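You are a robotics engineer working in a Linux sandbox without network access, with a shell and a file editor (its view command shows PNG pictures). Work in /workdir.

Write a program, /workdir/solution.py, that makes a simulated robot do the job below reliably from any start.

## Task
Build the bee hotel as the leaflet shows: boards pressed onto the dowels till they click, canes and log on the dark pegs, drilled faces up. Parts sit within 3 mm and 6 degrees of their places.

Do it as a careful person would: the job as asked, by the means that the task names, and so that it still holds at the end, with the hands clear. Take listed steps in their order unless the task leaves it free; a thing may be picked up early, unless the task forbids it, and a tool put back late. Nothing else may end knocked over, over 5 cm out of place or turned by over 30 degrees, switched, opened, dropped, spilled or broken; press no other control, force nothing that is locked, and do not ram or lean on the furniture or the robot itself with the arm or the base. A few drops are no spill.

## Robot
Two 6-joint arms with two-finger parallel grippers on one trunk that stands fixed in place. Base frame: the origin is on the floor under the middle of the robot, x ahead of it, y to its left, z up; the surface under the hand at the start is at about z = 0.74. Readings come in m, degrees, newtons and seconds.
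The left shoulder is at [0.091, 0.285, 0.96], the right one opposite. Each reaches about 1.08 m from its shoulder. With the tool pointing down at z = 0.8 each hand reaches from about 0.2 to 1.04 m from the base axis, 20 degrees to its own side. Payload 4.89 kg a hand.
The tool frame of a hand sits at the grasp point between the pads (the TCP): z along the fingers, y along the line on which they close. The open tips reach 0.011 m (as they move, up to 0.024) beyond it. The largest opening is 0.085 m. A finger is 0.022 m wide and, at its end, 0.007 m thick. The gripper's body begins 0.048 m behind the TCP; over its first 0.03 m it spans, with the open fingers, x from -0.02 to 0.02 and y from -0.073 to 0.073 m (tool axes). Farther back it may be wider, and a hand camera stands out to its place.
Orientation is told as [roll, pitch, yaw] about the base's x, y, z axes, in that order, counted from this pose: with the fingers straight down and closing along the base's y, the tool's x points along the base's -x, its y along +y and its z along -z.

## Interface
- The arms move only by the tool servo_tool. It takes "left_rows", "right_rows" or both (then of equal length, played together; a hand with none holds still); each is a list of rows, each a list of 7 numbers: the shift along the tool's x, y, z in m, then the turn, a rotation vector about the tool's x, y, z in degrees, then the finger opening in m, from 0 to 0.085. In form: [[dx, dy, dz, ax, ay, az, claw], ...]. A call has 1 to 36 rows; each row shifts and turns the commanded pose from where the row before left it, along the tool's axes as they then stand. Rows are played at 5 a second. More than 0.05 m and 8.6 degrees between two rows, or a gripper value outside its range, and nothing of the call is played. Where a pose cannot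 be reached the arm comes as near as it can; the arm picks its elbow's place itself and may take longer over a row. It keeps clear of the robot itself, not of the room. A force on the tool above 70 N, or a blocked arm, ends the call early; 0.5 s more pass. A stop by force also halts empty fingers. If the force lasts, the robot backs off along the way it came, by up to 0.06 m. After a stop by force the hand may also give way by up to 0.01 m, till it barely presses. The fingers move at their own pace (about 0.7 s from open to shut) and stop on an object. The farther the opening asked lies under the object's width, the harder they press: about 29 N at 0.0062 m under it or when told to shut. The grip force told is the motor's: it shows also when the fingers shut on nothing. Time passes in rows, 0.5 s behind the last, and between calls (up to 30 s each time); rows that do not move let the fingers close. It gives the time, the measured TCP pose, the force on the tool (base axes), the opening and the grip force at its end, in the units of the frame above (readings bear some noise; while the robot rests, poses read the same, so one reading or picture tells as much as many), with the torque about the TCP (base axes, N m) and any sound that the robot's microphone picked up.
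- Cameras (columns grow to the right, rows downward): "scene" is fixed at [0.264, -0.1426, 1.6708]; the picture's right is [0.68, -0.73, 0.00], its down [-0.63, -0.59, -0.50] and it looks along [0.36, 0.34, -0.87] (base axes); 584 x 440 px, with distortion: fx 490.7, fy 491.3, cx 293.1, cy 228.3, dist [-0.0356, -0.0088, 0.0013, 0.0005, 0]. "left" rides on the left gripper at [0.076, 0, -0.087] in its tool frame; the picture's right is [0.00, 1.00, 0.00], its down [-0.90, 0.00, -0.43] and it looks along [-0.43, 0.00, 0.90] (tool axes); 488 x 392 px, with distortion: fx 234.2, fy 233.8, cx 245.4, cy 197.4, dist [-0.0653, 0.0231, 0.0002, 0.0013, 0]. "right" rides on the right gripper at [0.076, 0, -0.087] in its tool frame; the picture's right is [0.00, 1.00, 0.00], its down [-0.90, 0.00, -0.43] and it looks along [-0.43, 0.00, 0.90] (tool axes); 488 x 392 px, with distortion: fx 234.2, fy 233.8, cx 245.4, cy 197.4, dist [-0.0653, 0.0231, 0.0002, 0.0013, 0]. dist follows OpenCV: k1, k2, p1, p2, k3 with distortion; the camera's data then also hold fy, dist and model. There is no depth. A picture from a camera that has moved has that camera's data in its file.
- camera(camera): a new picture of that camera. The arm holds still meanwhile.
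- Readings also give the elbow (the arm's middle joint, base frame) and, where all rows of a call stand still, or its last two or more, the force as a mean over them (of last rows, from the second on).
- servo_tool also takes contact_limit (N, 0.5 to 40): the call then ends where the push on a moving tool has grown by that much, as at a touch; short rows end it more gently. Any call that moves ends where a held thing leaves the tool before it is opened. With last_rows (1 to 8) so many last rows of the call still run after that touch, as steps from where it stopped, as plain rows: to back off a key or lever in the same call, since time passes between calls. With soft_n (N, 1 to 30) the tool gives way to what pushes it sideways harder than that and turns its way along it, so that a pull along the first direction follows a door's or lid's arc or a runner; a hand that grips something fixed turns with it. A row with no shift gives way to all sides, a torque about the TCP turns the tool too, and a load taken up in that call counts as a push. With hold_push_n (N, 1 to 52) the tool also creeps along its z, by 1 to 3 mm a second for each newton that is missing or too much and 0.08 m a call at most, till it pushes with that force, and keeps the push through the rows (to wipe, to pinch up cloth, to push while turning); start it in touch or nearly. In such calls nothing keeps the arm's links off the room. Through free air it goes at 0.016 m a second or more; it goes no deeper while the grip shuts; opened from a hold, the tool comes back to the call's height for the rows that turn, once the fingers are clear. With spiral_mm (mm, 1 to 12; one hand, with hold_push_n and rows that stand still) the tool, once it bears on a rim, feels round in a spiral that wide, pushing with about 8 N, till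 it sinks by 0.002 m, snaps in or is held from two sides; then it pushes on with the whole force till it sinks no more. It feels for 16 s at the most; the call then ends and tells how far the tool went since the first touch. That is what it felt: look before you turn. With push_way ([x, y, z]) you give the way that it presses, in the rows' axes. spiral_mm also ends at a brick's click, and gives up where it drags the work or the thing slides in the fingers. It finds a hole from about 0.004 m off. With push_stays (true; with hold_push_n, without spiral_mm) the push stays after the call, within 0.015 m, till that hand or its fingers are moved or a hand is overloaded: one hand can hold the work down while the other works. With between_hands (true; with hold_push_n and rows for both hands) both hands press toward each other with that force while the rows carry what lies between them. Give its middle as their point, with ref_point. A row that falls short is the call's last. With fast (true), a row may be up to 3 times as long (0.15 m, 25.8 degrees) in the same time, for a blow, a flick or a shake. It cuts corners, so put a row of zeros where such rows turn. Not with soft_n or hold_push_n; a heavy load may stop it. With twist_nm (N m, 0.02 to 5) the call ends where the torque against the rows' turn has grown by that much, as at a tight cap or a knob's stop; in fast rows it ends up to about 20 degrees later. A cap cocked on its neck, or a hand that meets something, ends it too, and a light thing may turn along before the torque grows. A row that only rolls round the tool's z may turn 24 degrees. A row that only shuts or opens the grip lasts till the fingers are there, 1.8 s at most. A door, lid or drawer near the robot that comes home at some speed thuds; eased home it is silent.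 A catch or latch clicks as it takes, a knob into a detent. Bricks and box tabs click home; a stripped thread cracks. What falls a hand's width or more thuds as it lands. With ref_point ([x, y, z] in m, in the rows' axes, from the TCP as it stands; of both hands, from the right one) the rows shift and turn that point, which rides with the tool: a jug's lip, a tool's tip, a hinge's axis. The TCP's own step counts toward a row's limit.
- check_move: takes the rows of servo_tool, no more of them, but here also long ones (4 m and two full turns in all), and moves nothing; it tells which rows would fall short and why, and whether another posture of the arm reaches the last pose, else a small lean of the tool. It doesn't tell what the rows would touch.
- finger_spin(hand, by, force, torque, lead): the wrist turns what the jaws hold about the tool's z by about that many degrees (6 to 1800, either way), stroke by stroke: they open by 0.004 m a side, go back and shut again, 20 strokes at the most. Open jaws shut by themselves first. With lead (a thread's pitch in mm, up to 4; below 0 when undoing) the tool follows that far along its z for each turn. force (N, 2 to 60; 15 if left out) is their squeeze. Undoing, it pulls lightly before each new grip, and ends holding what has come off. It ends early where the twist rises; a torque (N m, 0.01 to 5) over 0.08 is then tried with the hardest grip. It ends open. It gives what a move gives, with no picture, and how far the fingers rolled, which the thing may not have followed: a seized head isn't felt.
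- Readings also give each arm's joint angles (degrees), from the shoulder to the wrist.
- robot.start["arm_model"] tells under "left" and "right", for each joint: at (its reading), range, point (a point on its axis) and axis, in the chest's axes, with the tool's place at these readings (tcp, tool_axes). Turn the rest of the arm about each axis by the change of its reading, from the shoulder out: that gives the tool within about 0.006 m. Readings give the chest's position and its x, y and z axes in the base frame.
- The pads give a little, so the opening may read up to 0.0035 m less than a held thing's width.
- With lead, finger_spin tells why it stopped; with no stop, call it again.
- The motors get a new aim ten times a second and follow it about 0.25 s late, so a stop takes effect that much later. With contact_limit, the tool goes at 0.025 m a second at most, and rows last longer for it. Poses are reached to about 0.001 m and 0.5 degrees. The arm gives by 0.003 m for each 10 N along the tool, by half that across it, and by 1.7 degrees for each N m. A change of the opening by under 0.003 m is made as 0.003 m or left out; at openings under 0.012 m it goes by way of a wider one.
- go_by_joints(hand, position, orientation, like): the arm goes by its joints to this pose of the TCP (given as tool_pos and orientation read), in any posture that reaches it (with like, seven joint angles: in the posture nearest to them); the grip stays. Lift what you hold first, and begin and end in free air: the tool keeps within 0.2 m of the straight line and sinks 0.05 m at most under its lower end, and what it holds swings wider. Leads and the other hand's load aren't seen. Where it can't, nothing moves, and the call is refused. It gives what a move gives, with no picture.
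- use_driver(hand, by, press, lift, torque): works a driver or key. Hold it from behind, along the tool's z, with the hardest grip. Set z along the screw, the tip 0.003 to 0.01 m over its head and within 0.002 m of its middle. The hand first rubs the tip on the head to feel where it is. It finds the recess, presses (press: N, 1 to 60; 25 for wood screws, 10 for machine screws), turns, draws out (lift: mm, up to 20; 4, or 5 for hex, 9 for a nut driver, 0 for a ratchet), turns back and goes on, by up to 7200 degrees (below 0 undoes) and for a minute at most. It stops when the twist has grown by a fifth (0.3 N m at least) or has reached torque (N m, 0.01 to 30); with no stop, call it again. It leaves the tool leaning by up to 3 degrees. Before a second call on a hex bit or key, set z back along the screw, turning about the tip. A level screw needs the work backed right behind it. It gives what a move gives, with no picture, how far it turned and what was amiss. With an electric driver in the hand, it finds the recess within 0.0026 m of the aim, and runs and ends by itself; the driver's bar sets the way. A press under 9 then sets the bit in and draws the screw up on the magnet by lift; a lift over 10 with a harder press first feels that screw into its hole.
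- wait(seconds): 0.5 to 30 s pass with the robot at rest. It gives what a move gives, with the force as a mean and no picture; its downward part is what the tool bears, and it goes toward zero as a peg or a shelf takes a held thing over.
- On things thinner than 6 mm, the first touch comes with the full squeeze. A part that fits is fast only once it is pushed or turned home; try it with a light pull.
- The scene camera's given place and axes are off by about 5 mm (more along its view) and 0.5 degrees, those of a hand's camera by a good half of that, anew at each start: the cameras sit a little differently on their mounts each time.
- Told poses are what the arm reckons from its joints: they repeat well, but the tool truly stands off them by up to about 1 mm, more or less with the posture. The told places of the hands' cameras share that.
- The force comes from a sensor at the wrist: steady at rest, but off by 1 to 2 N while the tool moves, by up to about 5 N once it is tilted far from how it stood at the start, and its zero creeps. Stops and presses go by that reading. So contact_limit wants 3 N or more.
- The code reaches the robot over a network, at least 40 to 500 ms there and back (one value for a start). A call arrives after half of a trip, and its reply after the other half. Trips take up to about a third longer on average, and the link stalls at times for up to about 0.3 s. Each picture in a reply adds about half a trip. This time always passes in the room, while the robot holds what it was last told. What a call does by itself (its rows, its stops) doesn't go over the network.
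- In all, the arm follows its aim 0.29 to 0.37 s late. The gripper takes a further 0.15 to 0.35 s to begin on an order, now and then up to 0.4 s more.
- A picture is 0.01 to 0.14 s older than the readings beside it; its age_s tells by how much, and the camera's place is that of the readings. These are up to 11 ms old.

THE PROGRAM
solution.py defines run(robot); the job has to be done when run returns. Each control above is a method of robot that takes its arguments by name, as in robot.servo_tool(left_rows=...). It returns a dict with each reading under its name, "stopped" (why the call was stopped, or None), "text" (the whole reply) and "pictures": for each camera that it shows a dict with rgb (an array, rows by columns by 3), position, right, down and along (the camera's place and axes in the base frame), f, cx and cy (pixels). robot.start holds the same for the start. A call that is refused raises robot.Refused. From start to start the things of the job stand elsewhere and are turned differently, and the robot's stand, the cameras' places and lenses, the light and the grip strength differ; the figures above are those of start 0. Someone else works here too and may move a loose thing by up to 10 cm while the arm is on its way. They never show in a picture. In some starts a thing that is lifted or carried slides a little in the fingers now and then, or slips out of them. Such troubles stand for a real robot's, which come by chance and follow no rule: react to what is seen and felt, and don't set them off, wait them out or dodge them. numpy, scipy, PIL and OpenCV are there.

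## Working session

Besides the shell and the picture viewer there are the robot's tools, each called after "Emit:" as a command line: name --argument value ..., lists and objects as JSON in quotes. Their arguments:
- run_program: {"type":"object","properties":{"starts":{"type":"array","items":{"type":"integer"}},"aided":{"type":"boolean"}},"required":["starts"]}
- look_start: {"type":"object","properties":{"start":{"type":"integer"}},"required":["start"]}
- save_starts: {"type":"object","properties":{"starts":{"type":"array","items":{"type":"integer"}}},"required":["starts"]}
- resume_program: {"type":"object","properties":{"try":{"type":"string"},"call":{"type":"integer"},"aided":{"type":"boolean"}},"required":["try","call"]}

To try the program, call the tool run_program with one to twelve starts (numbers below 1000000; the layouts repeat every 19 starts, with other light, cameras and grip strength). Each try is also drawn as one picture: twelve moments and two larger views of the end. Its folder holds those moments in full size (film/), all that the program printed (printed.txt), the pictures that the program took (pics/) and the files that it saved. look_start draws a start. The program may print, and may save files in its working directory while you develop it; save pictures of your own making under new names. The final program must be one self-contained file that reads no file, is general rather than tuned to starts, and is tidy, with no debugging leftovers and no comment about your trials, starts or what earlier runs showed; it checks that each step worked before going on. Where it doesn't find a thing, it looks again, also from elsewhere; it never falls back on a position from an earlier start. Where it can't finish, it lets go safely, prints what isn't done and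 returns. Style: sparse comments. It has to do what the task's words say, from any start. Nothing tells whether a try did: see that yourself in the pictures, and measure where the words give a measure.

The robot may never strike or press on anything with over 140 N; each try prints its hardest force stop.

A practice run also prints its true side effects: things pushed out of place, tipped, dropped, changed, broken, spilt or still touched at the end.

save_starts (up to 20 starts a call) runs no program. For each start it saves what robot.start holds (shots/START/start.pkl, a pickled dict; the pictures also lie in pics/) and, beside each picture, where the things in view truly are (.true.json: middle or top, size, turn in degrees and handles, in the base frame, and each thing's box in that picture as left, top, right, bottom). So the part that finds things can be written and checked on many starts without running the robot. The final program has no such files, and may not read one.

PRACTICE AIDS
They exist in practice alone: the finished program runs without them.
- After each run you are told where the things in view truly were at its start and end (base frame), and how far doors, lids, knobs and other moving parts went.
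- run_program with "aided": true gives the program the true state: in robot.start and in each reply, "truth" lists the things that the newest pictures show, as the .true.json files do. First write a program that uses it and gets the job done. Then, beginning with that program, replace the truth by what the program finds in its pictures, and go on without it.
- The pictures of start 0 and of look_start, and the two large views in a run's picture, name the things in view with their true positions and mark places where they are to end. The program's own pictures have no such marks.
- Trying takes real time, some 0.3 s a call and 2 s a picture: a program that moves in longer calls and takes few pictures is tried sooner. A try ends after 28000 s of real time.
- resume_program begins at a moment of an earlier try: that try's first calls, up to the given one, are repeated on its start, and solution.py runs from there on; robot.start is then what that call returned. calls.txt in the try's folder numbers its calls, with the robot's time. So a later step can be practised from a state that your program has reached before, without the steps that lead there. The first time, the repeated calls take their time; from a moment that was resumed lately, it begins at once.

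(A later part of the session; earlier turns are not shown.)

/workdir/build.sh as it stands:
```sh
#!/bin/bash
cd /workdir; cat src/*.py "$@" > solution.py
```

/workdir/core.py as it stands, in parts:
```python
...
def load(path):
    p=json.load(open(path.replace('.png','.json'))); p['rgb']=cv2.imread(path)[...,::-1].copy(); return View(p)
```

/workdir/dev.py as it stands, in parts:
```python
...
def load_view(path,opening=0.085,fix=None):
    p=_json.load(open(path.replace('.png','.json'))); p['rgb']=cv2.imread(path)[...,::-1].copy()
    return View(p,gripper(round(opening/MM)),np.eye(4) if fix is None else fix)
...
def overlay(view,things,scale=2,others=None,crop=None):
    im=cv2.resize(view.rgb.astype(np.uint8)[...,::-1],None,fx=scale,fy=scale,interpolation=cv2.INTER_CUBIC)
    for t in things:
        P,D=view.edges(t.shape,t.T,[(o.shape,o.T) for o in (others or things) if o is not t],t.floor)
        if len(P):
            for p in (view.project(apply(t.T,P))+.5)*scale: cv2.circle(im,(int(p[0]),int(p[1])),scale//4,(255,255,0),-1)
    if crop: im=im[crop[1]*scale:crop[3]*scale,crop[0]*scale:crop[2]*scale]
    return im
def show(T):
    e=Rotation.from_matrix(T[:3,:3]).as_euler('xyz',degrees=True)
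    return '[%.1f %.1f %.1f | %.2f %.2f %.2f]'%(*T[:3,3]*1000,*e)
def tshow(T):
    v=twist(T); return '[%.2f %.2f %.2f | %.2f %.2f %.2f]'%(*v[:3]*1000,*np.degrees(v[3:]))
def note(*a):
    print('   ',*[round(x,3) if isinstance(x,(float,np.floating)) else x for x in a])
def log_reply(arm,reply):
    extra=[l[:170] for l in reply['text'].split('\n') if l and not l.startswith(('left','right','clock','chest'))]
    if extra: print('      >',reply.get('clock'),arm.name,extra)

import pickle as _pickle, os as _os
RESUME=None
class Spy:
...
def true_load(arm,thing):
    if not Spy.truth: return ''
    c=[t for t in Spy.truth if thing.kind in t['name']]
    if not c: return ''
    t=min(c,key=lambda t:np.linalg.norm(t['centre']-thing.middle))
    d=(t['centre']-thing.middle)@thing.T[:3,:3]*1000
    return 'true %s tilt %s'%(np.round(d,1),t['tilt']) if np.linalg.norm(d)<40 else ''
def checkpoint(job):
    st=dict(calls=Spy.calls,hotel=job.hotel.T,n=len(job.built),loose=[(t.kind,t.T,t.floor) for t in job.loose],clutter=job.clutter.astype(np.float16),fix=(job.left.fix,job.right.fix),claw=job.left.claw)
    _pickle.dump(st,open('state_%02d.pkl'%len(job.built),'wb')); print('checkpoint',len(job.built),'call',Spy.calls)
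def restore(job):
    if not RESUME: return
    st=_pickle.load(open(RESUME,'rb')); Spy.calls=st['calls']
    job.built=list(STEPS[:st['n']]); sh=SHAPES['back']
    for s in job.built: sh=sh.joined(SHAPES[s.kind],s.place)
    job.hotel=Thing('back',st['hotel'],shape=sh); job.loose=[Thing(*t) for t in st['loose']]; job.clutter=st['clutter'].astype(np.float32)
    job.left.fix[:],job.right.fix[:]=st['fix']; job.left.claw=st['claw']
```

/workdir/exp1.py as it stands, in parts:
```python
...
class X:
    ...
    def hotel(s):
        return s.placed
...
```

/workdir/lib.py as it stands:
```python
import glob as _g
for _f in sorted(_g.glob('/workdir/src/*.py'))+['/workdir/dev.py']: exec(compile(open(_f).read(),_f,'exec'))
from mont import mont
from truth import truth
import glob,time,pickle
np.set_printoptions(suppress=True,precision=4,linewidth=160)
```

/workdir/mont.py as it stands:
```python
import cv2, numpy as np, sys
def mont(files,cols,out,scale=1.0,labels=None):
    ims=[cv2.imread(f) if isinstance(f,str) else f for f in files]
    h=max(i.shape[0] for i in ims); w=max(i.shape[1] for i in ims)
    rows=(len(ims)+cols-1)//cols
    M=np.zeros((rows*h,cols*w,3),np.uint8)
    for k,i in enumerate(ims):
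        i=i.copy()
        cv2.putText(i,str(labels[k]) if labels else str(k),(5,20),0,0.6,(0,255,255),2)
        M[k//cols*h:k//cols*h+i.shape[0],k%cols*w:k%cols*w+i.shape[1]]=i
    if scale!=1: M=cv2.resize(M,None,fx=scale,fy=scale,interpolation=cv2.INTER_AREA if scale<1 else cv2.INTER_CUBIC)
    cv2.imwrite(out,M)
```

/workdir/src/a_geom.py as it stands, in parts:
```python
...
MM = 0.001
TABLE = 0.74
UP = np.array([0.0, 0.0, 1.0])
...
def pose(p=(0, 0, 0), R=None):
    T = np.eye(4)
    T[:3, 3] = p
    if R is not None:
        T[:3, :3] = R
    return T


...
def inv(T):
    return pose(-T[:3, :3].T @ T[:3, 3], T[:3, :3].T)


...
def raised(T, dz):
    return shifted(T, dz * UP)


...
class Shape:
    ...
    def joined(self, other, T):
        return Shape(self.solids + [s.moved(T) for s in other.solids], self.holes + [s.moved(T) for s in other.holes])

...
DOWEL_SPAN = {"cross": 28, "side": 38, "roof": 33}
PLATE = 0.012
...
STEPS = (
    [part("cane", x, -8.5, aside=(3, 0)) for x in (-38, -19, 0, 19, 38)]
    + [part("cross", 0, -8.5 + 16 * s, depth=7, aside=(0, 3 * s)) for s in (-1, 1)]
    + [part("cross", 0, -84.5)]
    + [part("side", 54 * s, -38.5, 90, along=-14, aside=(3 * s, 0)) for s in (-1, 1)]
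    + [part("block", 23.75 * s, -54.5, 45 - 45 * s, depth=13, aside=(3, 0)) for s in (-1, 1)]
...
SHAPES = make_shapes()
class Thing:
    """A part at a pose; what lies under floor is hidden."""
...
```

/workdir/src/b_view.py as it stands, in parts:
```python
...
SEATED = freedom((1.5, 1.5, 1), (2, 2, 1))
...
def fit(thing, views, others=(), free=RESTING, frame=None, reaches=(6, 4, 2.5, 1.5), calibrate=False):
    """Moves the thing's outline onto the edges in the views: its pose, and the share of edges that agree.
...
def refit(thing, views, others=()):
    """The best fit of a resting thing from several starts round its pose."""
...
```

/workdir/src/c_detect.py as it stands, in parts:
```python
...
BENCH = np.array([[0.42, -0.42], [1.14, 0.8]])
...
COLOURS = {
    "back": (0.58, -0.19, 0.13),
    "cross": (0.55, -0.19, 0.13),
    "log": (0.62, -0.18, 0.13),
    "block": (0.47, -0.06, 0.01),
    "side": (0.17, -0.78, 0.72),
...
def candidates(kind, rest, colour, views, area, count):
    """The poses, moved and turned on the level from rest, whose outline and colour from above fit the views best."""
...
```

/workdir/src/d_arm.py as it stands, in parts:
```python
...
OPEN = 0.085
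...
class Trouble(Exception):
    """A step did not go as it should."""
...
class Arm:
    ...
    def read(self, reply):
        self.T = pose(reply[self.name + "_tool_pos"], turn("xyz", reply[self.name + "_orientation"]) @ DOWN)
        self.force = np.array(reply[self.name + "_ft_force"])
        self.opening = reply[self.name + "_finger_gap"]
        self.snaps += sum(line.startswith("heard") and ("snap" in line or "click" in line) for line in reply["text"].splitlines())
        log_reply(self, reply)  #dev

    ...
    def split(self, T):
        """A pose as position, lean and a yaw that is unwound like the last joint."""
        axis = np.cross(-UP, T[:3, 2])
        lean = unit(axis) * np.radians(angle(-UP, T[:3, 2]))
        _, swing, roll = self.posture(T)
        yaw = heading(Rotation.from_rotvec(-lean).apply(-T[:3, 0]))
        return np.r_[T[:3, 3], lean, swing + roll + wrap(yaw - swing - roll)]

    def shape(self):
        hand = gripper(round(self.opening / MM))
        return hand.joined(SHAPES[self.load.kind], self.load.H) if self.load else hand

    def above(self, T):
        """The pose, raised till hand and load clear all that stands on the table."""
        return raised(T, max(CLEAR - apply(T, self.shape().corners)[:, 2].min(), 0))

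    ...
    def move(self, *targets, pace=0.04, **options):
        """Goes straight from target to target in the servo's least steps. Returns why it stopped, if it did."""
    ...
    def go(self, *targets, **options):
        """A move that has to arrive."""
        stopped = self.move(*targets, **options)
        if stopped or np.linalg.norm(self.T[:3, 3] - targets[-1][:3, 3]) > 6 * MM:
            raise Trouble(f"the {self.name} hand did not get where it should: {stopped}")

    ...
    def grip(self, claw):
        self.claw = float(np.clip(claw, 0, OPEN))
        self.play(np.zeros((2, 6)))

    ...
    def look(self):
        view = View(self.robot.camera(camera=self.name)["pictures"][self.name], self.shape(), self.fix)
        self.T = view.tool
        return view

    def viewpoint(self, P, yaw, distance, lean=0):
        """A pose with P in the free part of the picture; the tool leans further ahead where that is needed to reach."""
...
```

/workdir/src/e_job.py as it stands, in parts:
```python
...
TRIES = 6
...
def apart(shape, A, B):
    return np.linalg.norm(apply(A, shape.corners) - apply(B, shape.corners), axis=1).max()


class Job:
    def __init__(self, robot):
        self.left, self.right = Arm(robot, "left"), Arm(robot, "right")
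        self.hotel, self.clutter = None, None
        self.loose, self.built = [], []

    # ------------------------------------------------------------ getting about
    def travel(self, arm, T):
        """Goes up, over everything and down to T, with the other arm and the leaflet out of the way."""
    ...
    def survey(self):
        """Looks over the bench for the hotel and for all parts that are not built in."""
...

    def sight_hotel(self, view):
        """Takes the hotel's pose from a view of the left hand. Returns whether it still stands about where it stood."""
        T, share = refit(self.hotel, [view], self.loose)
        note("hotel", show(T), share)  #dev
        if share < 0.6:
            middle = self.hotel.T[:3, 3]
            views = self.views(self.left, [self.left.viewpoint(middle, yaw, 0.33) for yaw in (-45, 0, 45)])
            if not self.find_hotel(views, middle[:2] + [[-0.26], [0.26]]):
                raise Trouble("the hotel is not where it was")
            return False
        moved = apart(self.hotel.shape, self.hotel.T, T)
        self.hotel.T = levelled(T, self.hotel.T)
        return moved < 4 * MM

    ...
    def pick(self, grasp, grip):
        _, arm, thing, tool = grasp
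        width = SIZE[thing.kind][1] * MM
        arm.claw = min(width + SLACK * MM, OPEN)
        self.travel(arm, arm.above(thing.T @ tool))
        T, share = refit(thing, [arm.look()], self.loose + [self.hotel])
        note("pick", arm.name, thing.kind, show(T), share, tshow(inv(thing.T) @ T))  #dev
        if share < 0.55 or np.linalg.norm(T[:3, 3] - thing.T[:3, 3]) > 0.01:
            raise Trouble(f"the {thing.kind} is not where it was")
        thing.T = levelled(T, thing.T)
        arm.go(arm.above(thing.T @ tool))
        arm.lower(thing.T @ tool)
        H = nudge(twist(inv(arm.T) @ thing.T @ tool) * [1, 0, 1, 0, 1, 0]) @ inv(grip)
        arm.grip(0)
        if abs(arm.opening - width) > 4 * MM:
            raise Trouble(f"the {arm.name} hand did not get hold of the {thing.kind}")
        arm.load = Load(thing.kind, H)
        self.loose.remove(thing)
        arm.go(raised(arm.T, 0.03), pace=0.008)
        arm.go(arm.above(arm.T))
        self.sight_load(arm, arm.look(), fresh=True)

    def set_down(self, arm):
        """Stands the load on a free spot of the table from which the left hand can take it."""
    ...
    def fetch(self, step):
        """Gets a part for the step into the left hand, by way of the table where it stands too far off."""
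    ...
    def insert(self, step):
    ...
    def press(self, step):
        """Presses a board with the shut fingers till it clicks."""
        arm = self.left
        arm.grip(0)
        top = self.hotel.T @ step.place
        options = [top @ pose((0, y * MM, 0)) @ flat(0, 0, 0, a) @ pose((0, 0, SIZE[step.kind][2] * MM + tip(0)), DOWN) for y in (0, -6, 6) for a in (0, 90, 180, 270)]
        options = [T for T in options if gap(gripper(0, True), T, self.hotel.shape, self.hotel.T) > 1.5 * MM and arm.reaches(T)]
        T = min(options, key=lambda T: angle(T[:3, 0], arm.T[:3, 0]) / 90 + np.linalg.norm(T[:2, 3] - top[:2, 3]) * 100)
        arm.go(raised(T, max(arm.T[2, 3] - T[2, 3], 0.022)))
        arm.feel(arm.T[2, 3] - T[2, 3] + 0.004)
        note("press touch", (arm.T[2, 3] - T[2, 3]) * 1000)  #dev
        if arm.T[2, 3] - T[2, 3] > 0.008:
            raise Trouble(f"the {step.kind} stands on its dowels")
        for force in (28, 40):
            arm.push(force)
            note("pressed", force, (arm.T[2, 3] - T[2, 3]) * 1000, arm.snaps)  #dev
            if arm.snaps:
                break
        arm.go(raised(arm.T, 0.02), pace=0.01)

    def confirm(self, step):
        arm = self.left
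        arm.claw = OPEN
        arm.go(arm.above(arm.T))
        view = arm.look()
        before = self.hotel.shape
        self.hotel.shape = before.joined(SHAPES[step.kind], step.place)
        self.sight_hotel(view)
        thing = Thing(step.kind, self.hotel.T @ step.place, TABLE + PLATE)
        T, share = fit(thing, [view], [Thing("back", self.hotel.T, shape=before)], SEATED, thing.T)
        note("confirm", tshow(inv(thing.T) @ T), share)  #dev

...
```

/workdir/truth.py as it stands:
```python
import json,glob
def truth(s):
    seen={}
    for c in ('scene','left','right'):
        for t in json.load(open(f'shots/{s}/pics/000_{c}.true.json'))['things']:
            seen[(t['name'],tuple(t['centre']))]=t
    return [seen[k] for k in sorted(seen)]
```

View /workdir/tmp/m.png

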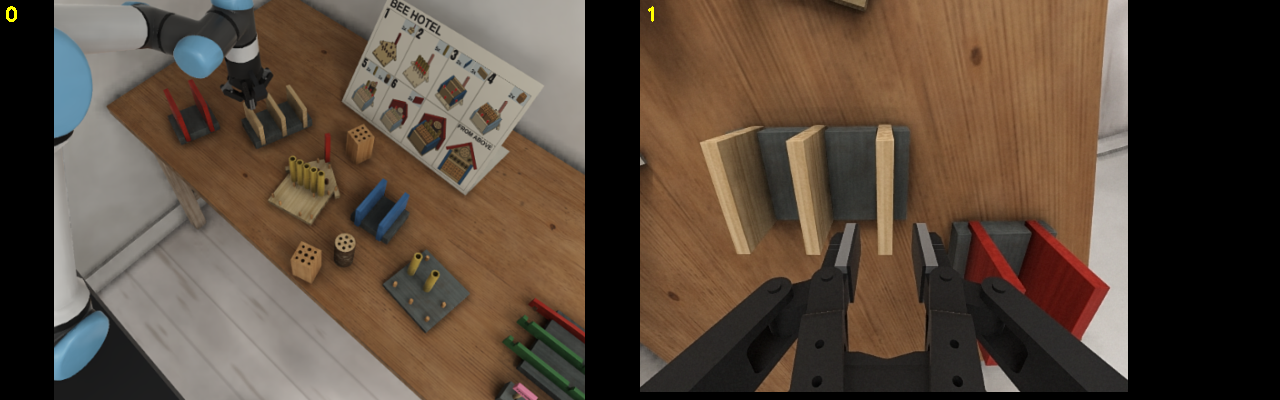

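```bash
cd /workdir && python3 - <<'E'
p='src/e_job.py'; s=open(p).read()
a=s.index('    def confirm(')
s=s[:a]+'''    def seated(self, step):
        """Looks whether the step's part stands in its place."""
        arm = self.left
        arm.claw = OPEN
        whole = self.hotel.shape.joined(SHAPES[step.kind], step.place)
        for yaw in (None, -30, 30):
            T = arm.T if yaw is None else arm.viewpoint(self.hotel.T[:3, 3] + 0.07 * UP, yaw, 0.17)
            if T is None:
                continue
            self.travel(arm, arm.above(T))
            view = arm.look()
            thing = Thing(step.kind, self.hotel.T @ step.place, TABLE + PLATE)
            if not self.sight_hotel(view, [thing]):
                continue
            thing.T = self.hotel.T @ step.place
            T, share = fit(thing, [view], [self.hotel], SEATED, thing.T)
            note("seated", tshow(inv(thing.T) @ T), share, apart(thing.shape, thing.T, T) * 1000, true_load(arm, thing))  #dev
            if share > 0.5 and apart(thing.shape, thing.T, T) < 4 * MM:
                return True
        return False

    def recover(self, step):
        """Gets the hands clear and looks anew. Returns whether the step's part is in the hotel."""
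        for arm in (self.left, self.right):
            if not arm.load:
                arm.grip(max(arm.opening + 0.004, 0.016) if arm.opening < 0.06 else arm.opening)
            arm.move(raised(arm.T, 0.03), pace=0.008)
            arm.move(arm.above(arm.T))
        if self.right.load:
            self.set_down(self.right)
        if self.left.load:
            return False
        if self.near_hotel and self.seated(step):
            return True
        self.survey()
        return False

    def carry_out(self, step):
        inside, trouble = False, None
        for _ in range(TRIES):
            try:
                if trouble:
                    inside = self.recover(step)
                if not inside:
                    self.near_hotel = False
                    if not self.left.load:
                        self.fetch(step)
                    self.near_hotel, self.left.snaps = True, 0
                    self.insert(step)
                if step.kind in DOWEL_SPAN:
                    self.press(step)
                if not self.seated(step):
                    raise Trouble(f"the {step.kind} is not in its place")
                self.hotel.shape = self.hotel.shape.joined(SHAPES[step.kind], step.place)
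                self.built.append(step)
                return
            except Trouble as error:
                trouble = error
                print(f"part {len(self.built) + 1}: {trouble}")
                stop_here()  #dev
        raise trouble

    def build(self):
        if self.hotel is None:
            self.survey()
        for step in STEPS[len(self.built):]:
            checkpoint(self)  #dev
            self.carry_out(step)


def run(robot):
    robot = Spy(robot)  #dev
    job = Job(robot)
    restore(job)  #dev
    job.build()
'''
s=s.replace('def sight_hotel(self, view):','def sight_hotel(self, view, others=()):')
s=s.replace('refit(self.hotel, [view], self.loose)','refit(self.hotel, [view], [*self.loose, *others])')
s=s.replace('''        arm.go(raised(arm.T, 0.03), pace=0.008)
        arm.go(arm.above(arm.T))
''','''        note("gripped", arm.opening * 1000, arm.force)  #dev
        arm.go(raised(arm.T, 0.03), pace=0.008)
        arm.go(arm.above(arm.T))
''')
s=s.replace('''        self.loose, self.built = [], []
''','''        self.loose, self.built, self.near_hotel = [], [], False
''',1)
s=s.replace('''        whole = self.hotel.shape.joined(SHAPES[step.kind], step.place)
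''','')
open(p,'w').write(s)
open('dev.py','a').write('''
MAXTROUBLE=99; STOPAT=99
def stop_here():
    global MAXTROUBLE
    MAXTROUBLE-=1
    if MAXTROUBLE<0: raise SystemExit('too many troubles')
''')
s=open('dev.py').read()
s=s.replace("print('checkpoint',len(job.built),'call',Spy.calls)","print('checkpoint',len(job.built),'call',Spy.calls,STEPS[len(job.built)].kind,'cpu %.0f'%_time.process_time())\n    if len(job.built)>=STOPAT: raise SystemExit('stop')")
s=s.replace("import pickle as _pickle, os as _os","import pickle as _pickle, os as _os, time as _time")
s=s.replace("extra=[l[:170] for l in","extra=[l[:110].replace('the force on the tool changed by as much as was asked; the commanded pose now lies on the r','touch') for l in")
open('dev.py','w').write(s)
open('res.sh','w').write('''#!/bin/bash
# res.sh run step maxtrouble stopat
cd /workdir; printf "RESUME='/workdir/runs/$1/state_%02d.pkl'; MAXTROUBLE=${3:-99}; STOPAT=${4:-99}\\n" $2 > tmp/res.py; ./build.sh dev.py tmp/res.py; grep "checkpoint $2 " runs/$1/printed.txt; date
''')
E
chmod +x res.sh; ./res.sh 016_start0 5 1
```

```text
checkpoint 5 call 153
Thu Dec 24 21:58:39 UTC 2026
```

Emit:
resume_program --try "016_start0" --call 153 --aided true

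```text
start 0: the program crashed; ended at 474 s after 100 calls; force stops 0; side effects: none; picture: runs/017_start0/film.png
truly, at the start (base frame, m): back board middle [0.677, 0.279, 0.796], turned -78.0 degrees; cross board middle [0.701, 0.496, 0.783], turned -108.0 degrees; cross board middle [0.758, 0.478, 0.783], turned -108.0 degrees; cross board middle [0.815, 0.459, 0.783], turned -108.0 degrees; side board middle [0.723, 0.13, 0.783], turned -85.0 degrees; roof board middle [0.576, 0.649, 0.798], turned -108.0 degrees; side board middle [0.728, 0.07, 0.783], turned -85.0 degrees; roof board middle [0.639, 0.629, 0.798], turned -108.0 degrees; drilled block middle [0.831, 0.256, 0.782], turned -16.0 degrees; drilled block middle [0.516, 0.133, 0.782], turned -164.0 degrees; drilled log middle [0.592, 0.094, 0.782], turned -152.0 degrees; bamboo cane middle [0.617, -0.03, 0.794], turned -99.0 degrees; bamboo cane middle [0.61, -0.078, 0.794], turned -99.0 degrees; bamboo cane middle [0.603, -0.125, 0.794], turned -99.0 degrees; bamboo cane middle [0.665, -0.037, 0.794], turned -99.0 degrees; bamboo cane middle [0.658, -0.085, 0.794], turned -99.0 degrees
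truly, at the end (base frame, m): back board middle [0.678, 0.281, 0.796], turned -79.0 degrees; cross board middle [0.758, 0.478, 0.783], turned -108.0 degrees; cross board middle [0.654, 0.276, 0.787], turned 101.0 degrees; side board middle [0.723, 0.13, 0.783], turned -85.0 degrees; roof board middle [0.576, 0.649, 0.798], turned -108.0 degrees; side board middle [0.728, 0.07, 0.783], turned -85.0 degrees; roof board middle [0.639, 0.629, 0.798], turned -108.0 degrees; drilled block middle [0.831, 0.256, 0.782], turned -16.0 degrees; drilled block middle [0.516, 0.133, 0.782], turned -164.0 degrees; drilled log middle [0.592, 0.094, 0.782], turned -152.0 degrees; bamboo cane middle [0.662, 0.317, 0.795], turned -134.0 degrees; bamboo cane middle [0.677, 0.242, 0.795], turned -147.0 degrees; bamboo cane middle [0.666, 0.298, 0.795], turned 153.0 degrees; bamboo cane middle [0.665, -0.037, 0.794], turned -99.0 degrees; bamboo cane middle [0.658, -0.085, 0.794], turned -99.0 degrees; bamboo cane middle [0.673, 0.261, 0.795], turned -133.0 degrees
      > 291.1 left ['taken']
      > 291.1 right ['taken']
checkpoint 5 call 153 cross cpu 1
    pick left cross [701.9 497.3 747.4 | -0.02 0.02 71.64] 1.0 [1.44 -0.21 -0.12 | 0.00 0.02 -0.27]
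    gripped 12.0 [-0.4 -0.7  0.4]
      > 304.9 left ['stopped in row 4 (left hand): the held thing left the tool; the commanded pose is now the measured one']
part 6: the cross left the left hand
    find_hotel [0.37, 0.38, 0.39, 0.35]
    find_hotel [0.39, 0.4, 0.41, 0.35]
    find_hotel [0.39, 0.4, 0.4, 0.35]
    pick left cross [815.3 458.8 747.6 | -0.01 -0.02 71.67] 0.956 [0.72 -0.34 0.26 | -0.00 -0.01 -0.26]
    gripped 12.0 [-0.5  0.   1. ]
    load [-0.58 2.97 1.01 | 2.54 0.73 0.04] 0.913 [-0.67 2.90 1.10 | 2.47 0.78 0.04] 0.926  true [-1.1  1.9  1.3] tilt 2
    load [0.23 -0.39 0.18 | -0.26 -0.20 -0.43] 0.87 [0.30 -0.30 0.29 | -0.20 -0.89 -0.47] 0.849  true [ 0.7 -0.9  0.9] tilt 1
    hotel [678.1 281.8 751.5 | -0.06 -0.08 -78.96] 0.893
    load [0.42 -0.22 0.01 | -0.01 -0.42 -0.25] 0.962 [0.54 -0.24 -0.07 | -0.03 -0.50 -0.25] 0.968  true [-0.  -1.   0.7] tilt 1
    hotel [678.2 281.3 751.1 | -0.10 -0.11 -78.93] 0.852
    aligned [0.04 1.02 -0.20 | -0.06 0.42 0.06] free 0.025
      > 470.9 left ['stopped in row 9 (left hand): the force on the tool changed by as much as was asked; the commanded pose now li']
    press touch 1.317
      > 473.0 left ['heard: snap']
    pressed 28 0.017 1
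part 6: the left hand did not get where it should: None
too many troubles
```

```bash
cd /workdir && cat > t12.py <<'E'
from lib import *
d='runs/017_start0/pics/'
st=pickle.load(open('runs/016_start0/state_05.pkl','rb'))
fs=sorted(glob.glob(d+'*.png')); print([f[-13:-4] for f in fs])
fs=[f for f in fs if int(f.split('/')[-1][:3])>0]
i=[k for k,f in enumerate(fs) if 'right' in f and k>0 and 'left' in fs[k-1]][-3]
vs=[load_view(f,0.085 if 'right' in f else 0.016,fix=st['fix'][int('right' in f)]) for f in fs[i:i+10]]
sh=SHAPES['back']
for s in STEPS[:5]: sh=sh.joined(SHAPES[s.kind],s.place)
h=Thing('back',st['hotel'],shape=sh)
print(show(h.T),fit(h,vs,reaches=(6,4,3,2))[1])
for sc,T in candidates('back',pose(0.752*UP),COLOURS['back'],vs,BENCH,8): print(round(sc,3),show(T))
mont([overlay(v,[h],1) for v in vs[4:]],3,'tmp/m.png')
E
python3 t12.py
```

```text
['/182_left', '/184_left', '198_right', '200_right', '202_right', '204_right', '/207_left', '/209_left', '/212_left', '/214_left', '/216_left', '/218_left', '222_right', '224_right', '226_right', '228_right', '/231_left', '/233_left', '/235_left', '/238_left', '/240_left', '/242_left', '245_right', '248_right', '250_right', '252_right', '/255_left', '/257_left', '/259_left', '/261_left', '/263_left', '/266_left', '/268_left', '/274_left', '/277_left', '/280_left']
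[678.2 281.7 752.0 | 0.00 0.00 -78.89] 0.813422627189043
0.159 [654.0 246.0 752.0 | 0.00 0.00 -168.00]
0.139 [664.5 277.5 752.0 | 0.00 0.00 -80.00]
0.134 [642.0 304.5 752.0 | 0.00 0.00 12.00]
0.117 [619.5 270.0 752.0 | 0.00 0.00 100.00]
0.115 [598.5 265.5 752.0 | 0.00 0.00 100.00]
0.11 [720.0 531.0 752.0 | 0.00 0.00 -16.00]
0.102 [637.5 273.0 752.0 | 0.00 0.00 -80.00]
0.102 [678.0 510.0 752.0 | 0.00 0.00 76.00]
```

View /workdir/tmp/m.png

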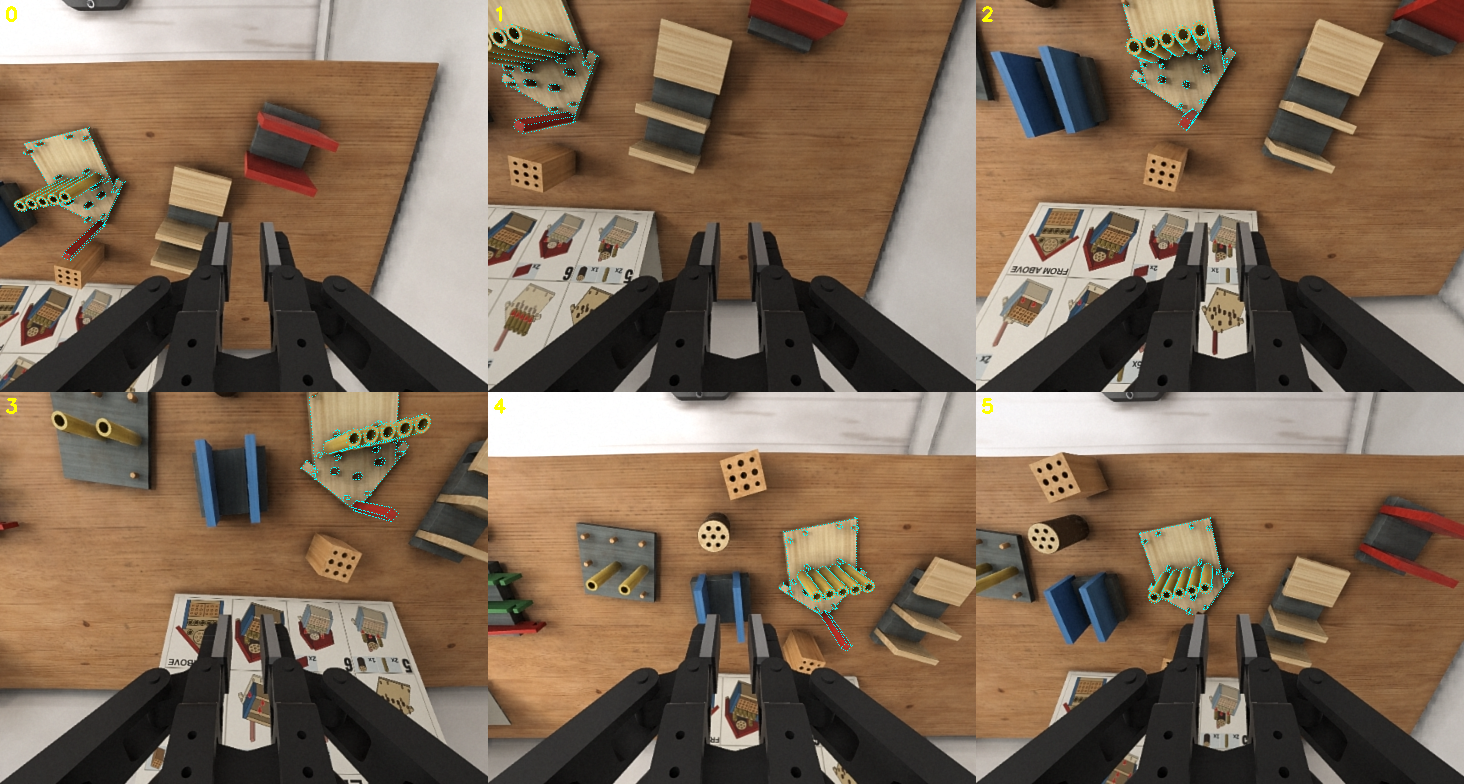

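```bash
cd /workdir && sed -i 's/depth=7, aside=(0, 3 \* s)/depth=14, aside=(0, 3 * s)/' src/a_geom.py && python3 - <<'E'
p='src/e_job.py'; s=open(p).read()
s=s.replace('''        arm.go(raised(arm.T, 0.02), pace=0.01)

    def seated''','''        arm.move(raised(arm.T, 0.03), pace=0.01)

    def seated''')
open(p,'w').write(s)
E
./res.sh 016_start0 5 0
```

```text
checkpoint 5 call 153
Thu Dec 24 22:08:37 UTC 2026
```

Emit:
resume_program --try "016_start0" --call 153 --aided true

```text
start 0: the program ran to its end; ended at 829 s after 293 calls; force stops 0; side effects: none; picture: runs/018_start0/film.png
truly, at the start (base frame, m): back board middle [0.677, 0.279, 0.796], turned -78.0 degrees; cross board middle [0.701, 0.496, 0.783], turned -108.0 degrees; cross board middle [0.758, 0.478, 0.783], turned -108.0 degrees; cross board middle [0.815, 0.459, 0.783], turned -108.0 degrees; side board middle [0.723, 0.13, 0.783], turned -85.0 degrees; roof board middle [0.576, 0.649, 0.798], turned -108.0 degrees; side board middle [0.728, 0.07, 0.783], turned -85.0 degrees; roof board middle [0.639, 0.629, 0.798], turned -108.0 degrees; drilled block middle [0.831, 0.256, 0.782], turned -16.0 degrees; drilled block middle [0.516, 0.133, 0.782], turned -164.0 degrees; drilled log middle [0.592, 0.094, 0.782], turned -152.0 degrees; bamboo cane middle [0.617, -0.03, 0.794], turned -99.0 degrees; bamboo cane middle [0.61, -0.078, 0.794], turned -99.0 degrees; bamboo cane middle [0.603, -0.125, 0.794], turned -99.0 degrees; bamboo cane middle [0.665, -0.037, 0.794], turned -99.0 degrees; bamboo cane middle [0.658, -0.085, 0.794], turned -99.0 degrees
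truly, at the end (base frame, m): back board middle [0.671, 0.285, 0.796], turned -80.0 degrees; cross board middle [0.647, 0.281, 0.787], turned 100.0 degrees; cross board middle [0.588, 0.271, 0.787], turned 100.0 degrees; cross board middle [0.678, 0.287, 0.787], turned 100.0 degrees; side board middle [0.643, 0.225, 0.787], turned -80.0 degrees; roof board middle [0.706, 0.332, 0.802], turned 145.0 degrees; side board middle [0.624, 0.332, 0.787], turned -80.0 degrees; roof board middle [0.72, 0.253, 0.802], turned -125.0 degrees; drilled block middle [0.613, 0.3, 0.794], turned 10.0 degrees; drilled block middle [0.622, 0.252, 0.794], turned 100.0 degrees; drilled log middle [0.709, 0.292, 0.795], turned -127.0 degrees; bamboo cane middle [0.656, 0.322, 0.795], turned -137.0 degrees; bamboo cane middle [0.67, 0.246, 0.795], turned -148.0 degrees; bamboo cane middle [0.66, 0.303, 0.795], turned 152.0 degrees; bamboo cane middle [0.69, 0.323, 0.795], turned -107.0 degrees; bamboo cane middle [0.701, 0.256, 0.795], turned 4.0 degrees
| -0.00 0.02 -0.57]
    gripped 12.0 [-0.6 -0.6  1.2]
    load [-1.28 1.55 -0.38 | 1.05 0.59 -0.12] 0.976 [-1.29 1.52 -0.40 | 1.03 0.60 -0.13] 0.976  true [-1.7  1.3  1.2] tilt 1
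    load [-0.05 -0.25 0.23 | -0.20 -0.15 0.08] 0.934 [-0.68 0.07 5.94 | -0.17 -0.60 0.50] 0.687  true [-0.2 -0.9  1.2] tilt 1
    hotel [669.0 284.0 751.4 | 0.01 -0.02 -79.92] 0.801
    load [-0.08 -0.25 0.32 | -0.12 -0.18 0.16] 0.886 [-1.84 -0.72 1.34 | -0.40 0.56 0.08] 0.837  true [-0.4 -1.2  1.2] tilt 1
    hotel [669.4 284.1 751.5 | 0.17 -0.14 -79.92] 0.828
    aligned [0.12 -0.44 0.21 | 0.25 0.09 0.20] free 0.0
      > 752.3 left ['stopped in row 6 (left hand): the force on the tool changed by as much as was asked; the commanded pose now li']
    felt True 0.615 [0.5 0.3 1.3]
      > 760.4 left ['stopped in row 7 (left hand): the force on the tool changed by as much as was asked; the commanded pose now li']
    press touch 1.217
      > 762.4 left ['heard: snap']
    pressed 28 -0.183 1
    hotel [669.7 283.9 751.1 | 0.08 -0.13 -80.05] 0.83
    seated [-0.43 -0.03 -0.11 | 0.09 0.31 0.22] 0.968 0.606 true [-0.2 -0.8  0. ] tilt 0
checkpoint 16 call 419 roof cpu 15
    pick left roof [639.9 630.5 747.1 | -0.06 0.03 72.16] 0.955 [0.98 0.11 -0.21 | 0.01 0.03 -0.32]
    gripped 12.0 [-0.4 -0.4  0.7]
    load [-1.76 0.42 -0.22 | 0.35 0.61 -0.07] 0.984 [-1.80 0.42 -0.22 | 0.35 0.63 -0.07] 0.984  true [-2.6  1.2  1.2] tilt 0
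    load [0.11 -0.07 0.11 | -0.07 -0.03 -0.06] 0.949 [0.10 -0.06 0.13 | -0.07 -0.03 -0.06] 0.949  true [-1.7  0.2  1.3] tilt 1
    hotel [669.9 284.4 751.0 | -0.04 0.08 -80.01] 0.847
    load [-0.00 -0.12 0.28 | -0.12 -0.00 -0.08] 0.946 [-3.78 0.96 2.44 | 0.48 1.61 -0.12] 0.854  true [-1.6 -0.3  1.4] tilt 1
    hotel [670.0 284.5 751.4 | -0.04 0.13 -80.08] 0.834
    aligned [-0.41 -0.05 0.31 | -0.15 0.41 0.01] free 0.0
      > 795.2 left ['stopped in row 5 (left hand): the force on the tool changed by as much as was asked; the commanded pose now li']
    felt True 10.803 [-0.7 -1.  -0.9]
      > 814.4 left ['the left tool went since the first touch: [-0.0019, -0.0006, -0.0008]']
    spiral -0.397 [ 4.4 -2.6  6.2]
      > 823.3 left ['stopped in row 7 (left hand): the force on the tool changed by as much as was asked; the commanded pose now li']
    press touch 1.217
      > 825.4 left ['heard: snap']
    pressed 28 -0.083 1
    hotel [671.9 286.5 751.1 | -0.10 0.10 -80.14] 0.865
    seated [-0.01 0.04 0.33 | -0.03 -0.13 0.35] 0.997 0.652 true [1.5 0.3 0. ] tilt 0
```

```bash
cd /workdir; grep -vE "stopped in row|hotel \[|gripped" runs/018_start0/printed.txt | cut -c1-170 | head -88
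```

```text
      > 291.1 left ['taken']
      > 291.1 right ['taken']
checkpoint 5 call 153 cross cpu 0
    pick left cross [701.8 497.0 747.4 | -0.02 0.01 71.65] 1.0 [1.16 -0.26 -0.10 | -0.00 0.02 -0.26]
    load [-1.72 0.41 0.55 | 0.37 0.64 -0.07] 0.903 [-1.85 0.39 0.69 | 0.36 0.71 -0.07] 0.921  true [-2.2  1.   1.3] tilt 0
    load [0.20 0.07 -0.10 | 0.20 -0.15 -0.28] 0.902 [0.23 0.04 -0.13 | 0.17 -0.16 -0.28] 0.903  true [ 0.4 -0.7  0.4] tilt 0
    load [0.11 -0.19 0.22 | -0.07 -0.19 -0.33] 0.901 [0.08 -0.16 0.26 | -0.06 -0.19 -0.34] 0.905  true [ 0.8 -0.2  0.2] tilt 0
    aligned [-0.09 0.58 -0.29 | 0.07 0.23 0.16] free 0.031
    press touch 1.317
      > 334.4 left ['heard: snap']
    pressed 28 0.217 1
    seated [0.03 0.80 -0.68 | 0.61 0.01 0.07] 0.761 1.138 true [ 0.5 -0.5  0. ] tilt 0
checkpoint 6 call 177 cross cpu 1
    pick left cross [815.8 458.9 747.6 | -0.02 -0.02 71.64] 0.97 [0.96 -0.74 0.30 | -0.00 -0.01 -0.29]
    load [-0.72 0.71 0.80 | 0.68 0.56 -0.04] 0.879 [-0.80 0.68 0.90 | 0.67 0.59 -0.06] 0.884  true [-1.6  0.9  1.8] tilt 1
    load [0.02 -0.33 0.17 | -0.06 -0.22 -0.14] 0.848 [0.03 -0.39 0.17 | -0.13 -0.23 -0.17] 0.851  true [ 0.6 -0.5  1.1] tilt 0
    load [-0.05 -0.19 0.47 | 0.05 -0.27 -0.14] 0.966 [-0.07 -0.19 0.49 | 0.04 -0.30 -0.14] 0.957  true [-0.1 -0.7  0.6] tilt 0
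    aligned [-0.14 -0.49 -0.27 | 0.08 0.15 -0.12] free 0.031
    press touch 1.317
      > 380.0 left ['heard: snap']
    pressed 28 0.217 1
    seated [0.18 -0.39 -0.51 | 0.17 -0.05 0.19] 1.0 0.964 true [-0.1 -1.   0. ] tilt 0
checkpoint 7 call 201 cross cpu 2
    pick left cross [758.7 478.9 747.2 | -0.01 0.02 71.68] 0.969 [1.97 0.10 -0.04 | 0.00 0.02 -0.15]
    load [-1.90 0.09 -0.05 | 0.16 0.67 -0.12] 0.971 [-1.95 0.09 0.04 | 0.16 0.68 -0.12] 0.974  true [-2.9  0.6  1.4] tilt 0
    load [0.09 -0.28 0.62 | -0.11 -0.45 -0.04] 0.859 [0.03 -0.29 1.21 | -0.11 -0.60 -0.03] 0.86  true [ 0.1 -0.9  2.2] tilt 1
    load [0.11 -0.38 0.53 | -0.21 -0.45 -0.17] 0.85 [0.04 -0.34 1.07 | -0.17 -0.52 -0.15] 0.829  true [ 0.4 -1.1  2. ] tilt 1
    aligned [-0.16 -0.17 -0.41 | -0.03 0.07 -0.04] free 0.0
    felt True 11.488 [-0.8 -0.3 -0.2]
      > 433.1 left ['the left tool went since the first touch: [-0.0027, -0.0009, -0.0002]']
    spiral -0.017 [ 1.2 -2.8  8.4]
    press touch 1.117
      > 444.0 left ['heard: snap']
    pressed 28 -0.283 1
    seated [-0.32 0.28 -0.14 | 0.08 0.24 0.23] 0.987 0.668 true [ 0.3 -0.4  0. ] tilt 0
checkpoint 8 call 228 side cpu 3
    pick left side [728.2 70.7 747.7 | -0.03 0.04 4.35] 0.99 [1.05 0.43 -0.05 | 0.00 0.02 -0.16]
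    load [-0.81 -0.28 -0.44 | -0.19 0.43 -0.07] 0.931 [-0.79 -0.30 -0.69 | -0.20 0.48 -0.10] 0.927  true [-2.  -0.5  0.9] tilt 0
    load [-0.06 -0.09 0.25 | -0.04 -0.04 -0.07] 1.0 [-0.11 -0.08 0.49 | -0.03 -0.07 -0.07] 1.0  true [-1.9 -0.5  1.8] tilt 0
    load [-0.20 -0.03 0.87 | 0.04 -0.13 -0.04] 0.932 [0.10 -0.10 1.89 | 0.01 -2.41 -0.09] 0.94  true [-0.8 -0.6  1.4] tilt 0
    aligned [-0.02 -0.20 0.82 | 0.21 0.24 -0.02] free 0.0
    felt True 0.841 [-0.3 -1.1  1.5]
    press touch 1.317
      > 487.3 left ['heard: snap']
    pressed 28 -0.083 1
    seated [-1.05 -0.24 0.19 | 0.03 1.06 0.22] 0.976 1.63 true [-0.1 -0.7  0. ] tilt 0
checkpoint 9 call 254 side cpu 4
    pick left side [723.2 130.5 747.4 | -0.03 0.04 4.42] 1.0 [0.81 0.29 0.06 | -0.00 0.02 -0.09]
    load [-2.18 -0.40 -0.47 | -0.22 1.88 -0.16] 0.884 [-1.75 -0.42 -0.37 | -0.26 -0.30 -0.17] 0.82  true [-2.1 -1.2 -0.3] tilt 2
    load [0.27 0.07 -0.27 | 0.04 0.00 0.04] 0.96 [0.38 0.03 -0.76 | 0.02 0.09 0.00] 0.946  true [-0.5 -0.1  0.4] tilt 0
    load [0.05 0.26 0.55 | 0.21 -0.22 0.04] 0.933 [0.45 0.17 1.28 | 0.19 -2.53 -0.05] 0.93  true [-1.2 -0.   0.3] tilt 0
    aligned [0.49 0.33 0.31 | 0.18 0.11 -0.12] free 0.0
    felt True 14.432 [ 0.1 -0.4  0.6]
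    spiral 1.457 [-0.5 -0.2  2.2]
    press touch 1.217
      > 534.3 left ['heard: snap']
    pressed 28 -0.183 1
    seated [-1.36 -0.35 0.37 | -0.14 1.19 0.22] 0.862 2.064 true [-0.3 -0.8  0. ] tilt 0
checkpoint 10 call 280 block cpu 7
    pick left block [831.7 256.2 739.4 | 0.03 0.03 73.41] 0.966 [1.05 -0.33 0.06 | 0.02 -0.01 -0.61]
    load [0.07 -0.44 0.38 | -0.32 -0.09 -0.06] 0.828 [0.03 -0.42 0.47 | -0.25 -0.11 -0.04] 0.84  true [-1.5 -1.1  1.7] tilt 0
    load [-0.28 0.20 0.35 | 0.18 0.00 -0.12] 0.934 [-0.30 0.18 0.39 | 0.17 -0.00 -0.15] 0.936  true [-1.5 -1.   1.2] tilt 1
    load [-0.36 0.20 0.50 | 0.18 0.00 -0.14] 0.89 [-0.37 0.23 0.56 | 0.20 -0.02 -0.16] 0.891  true [-1.3 -0.7  1.4] tilt 0
    tipped [-0.7  0.  -1. ]
    felt True -0.101 [-0.2 -0.6  1.2]
    seated [0.56 0.24 0.68 | -0.56 -0.33 0.01] 0.877 1.492 true [-1.3  0.1 -0.5] tilt 0
checkpoint 11 call 308 block cpu 8
    pick left block [516.3 133.8 739.9 | 0.00 0.01 15.56] 0.92 [0.47 -0.26 0.28 | 0.02 0.00 -0.38]
    load [0.14 0.24 0.34 | 0.22 -0.21 -0.22] 0.936 [0.12 0.22 0.38 | 0.21 -0.22 -0.22] 0.932  true [-1.7 -0.3  0.9] tilt 0
    load [-0.17 -0.10 0.29 | -0.06 -0.12 -0.09] 0.922 [-0.18 -0.09 0.32 | -0.04 -0.12 -0.09] 0.923  true [ 0.3 -0.4  1.3] tilt 1
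    load [-0.72 0.02 0.54 | -0.00 0.12 -0.09] 0.894 [-0.78 0.01 0.58 | -0.01 0.14 -0.08] 0.9  true [0.1 0.  0.7] tilt 1
    tipped [ 0.7 -0.8  0.3]
    felt False 5.98 [1.7 0.1 0.8]
    seated [-0.03 0.33 -0.22 | -0.12 0.05 0.11] 0.912 0.624 true [ 0.9  0.  -0.5] tilt 0
checkpoint 12 call 333 log cpu 9
    pick left log [592.7 94.3 738.6 | -0.01 0.02 0.00] 0.629 [1.25 0.10 -0.88 | 0.01 0.02 0.00]
    load [0.25 -0.05 -1.33 | 0.11 0.41 0.00] 0.882 [0.34 -0.02 -1.53 | 0.13 0.46 0.00] 0.88  true [-1.6 -0.6  0.9] tilt 0
    load [0.22 0.05 -1.46 | 0.15 0.46 0.00] 0.92 [0.28 0.06 -1.55 | 0.16 0.48 0.00] 0.906  true [-1.3 -1.   1.8] tilt 0
    load [-0.18 -0.02 -1.19 | 0.14 0.64 0.00] 0.948 [-0.05 -0.02 -1.33 | 0.13 0.63 0.00] 0.95  true [-1.9 -0.7  1.4] tilt 0
    aligned [0.38 0.37 0.88 | 0.20 -0.11 0.15] free 0.0
    felt True -0.523 [ 0.  -0.9  1.8]
    seated [0.63 0.19 -2.99 | -0.10 0.64 0.00] 0.958 3.624 true [-0.   0.2  0.5] tilt 0
checkpoint 13 call 354 cane cpu 12
    pick left cane [664.9 -36.4 752.3 | -0.02 -0.01 0.00] 0.952 [0.51 1.44 0.24 | 0.00 0.01 0.00]
    load [0.04 -1.26 0.27 | -0.86 0.05 -0.00] 0.942 [-0.15 -1.18 0.63 | -0.76 -0.01 -0.00] 0.921  true [ 0.4 -0.9  1. ] tilt 1
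    load [0.27 -0.35 -0.35 | -0.24 0.27 -0.00] 0.78 [0.65 -0.35 -1.34 | -0.21 0.53 -0.00] 0.788  true [ 0.1 -1.5  1. ] tilt 0
    load [-0.01 -0.47 0.43 | -0.29 0.04 -0.00] 0.853 [-0.59 -0.57 1.79 | -0.34 -0.28 -0.00] 0.884  true [ 0.3 -1.6  0.7] tilt 0
    aligned [0.18 0.18 -0.50 | 0.20 -0.13 -0.15] free 0.0
```

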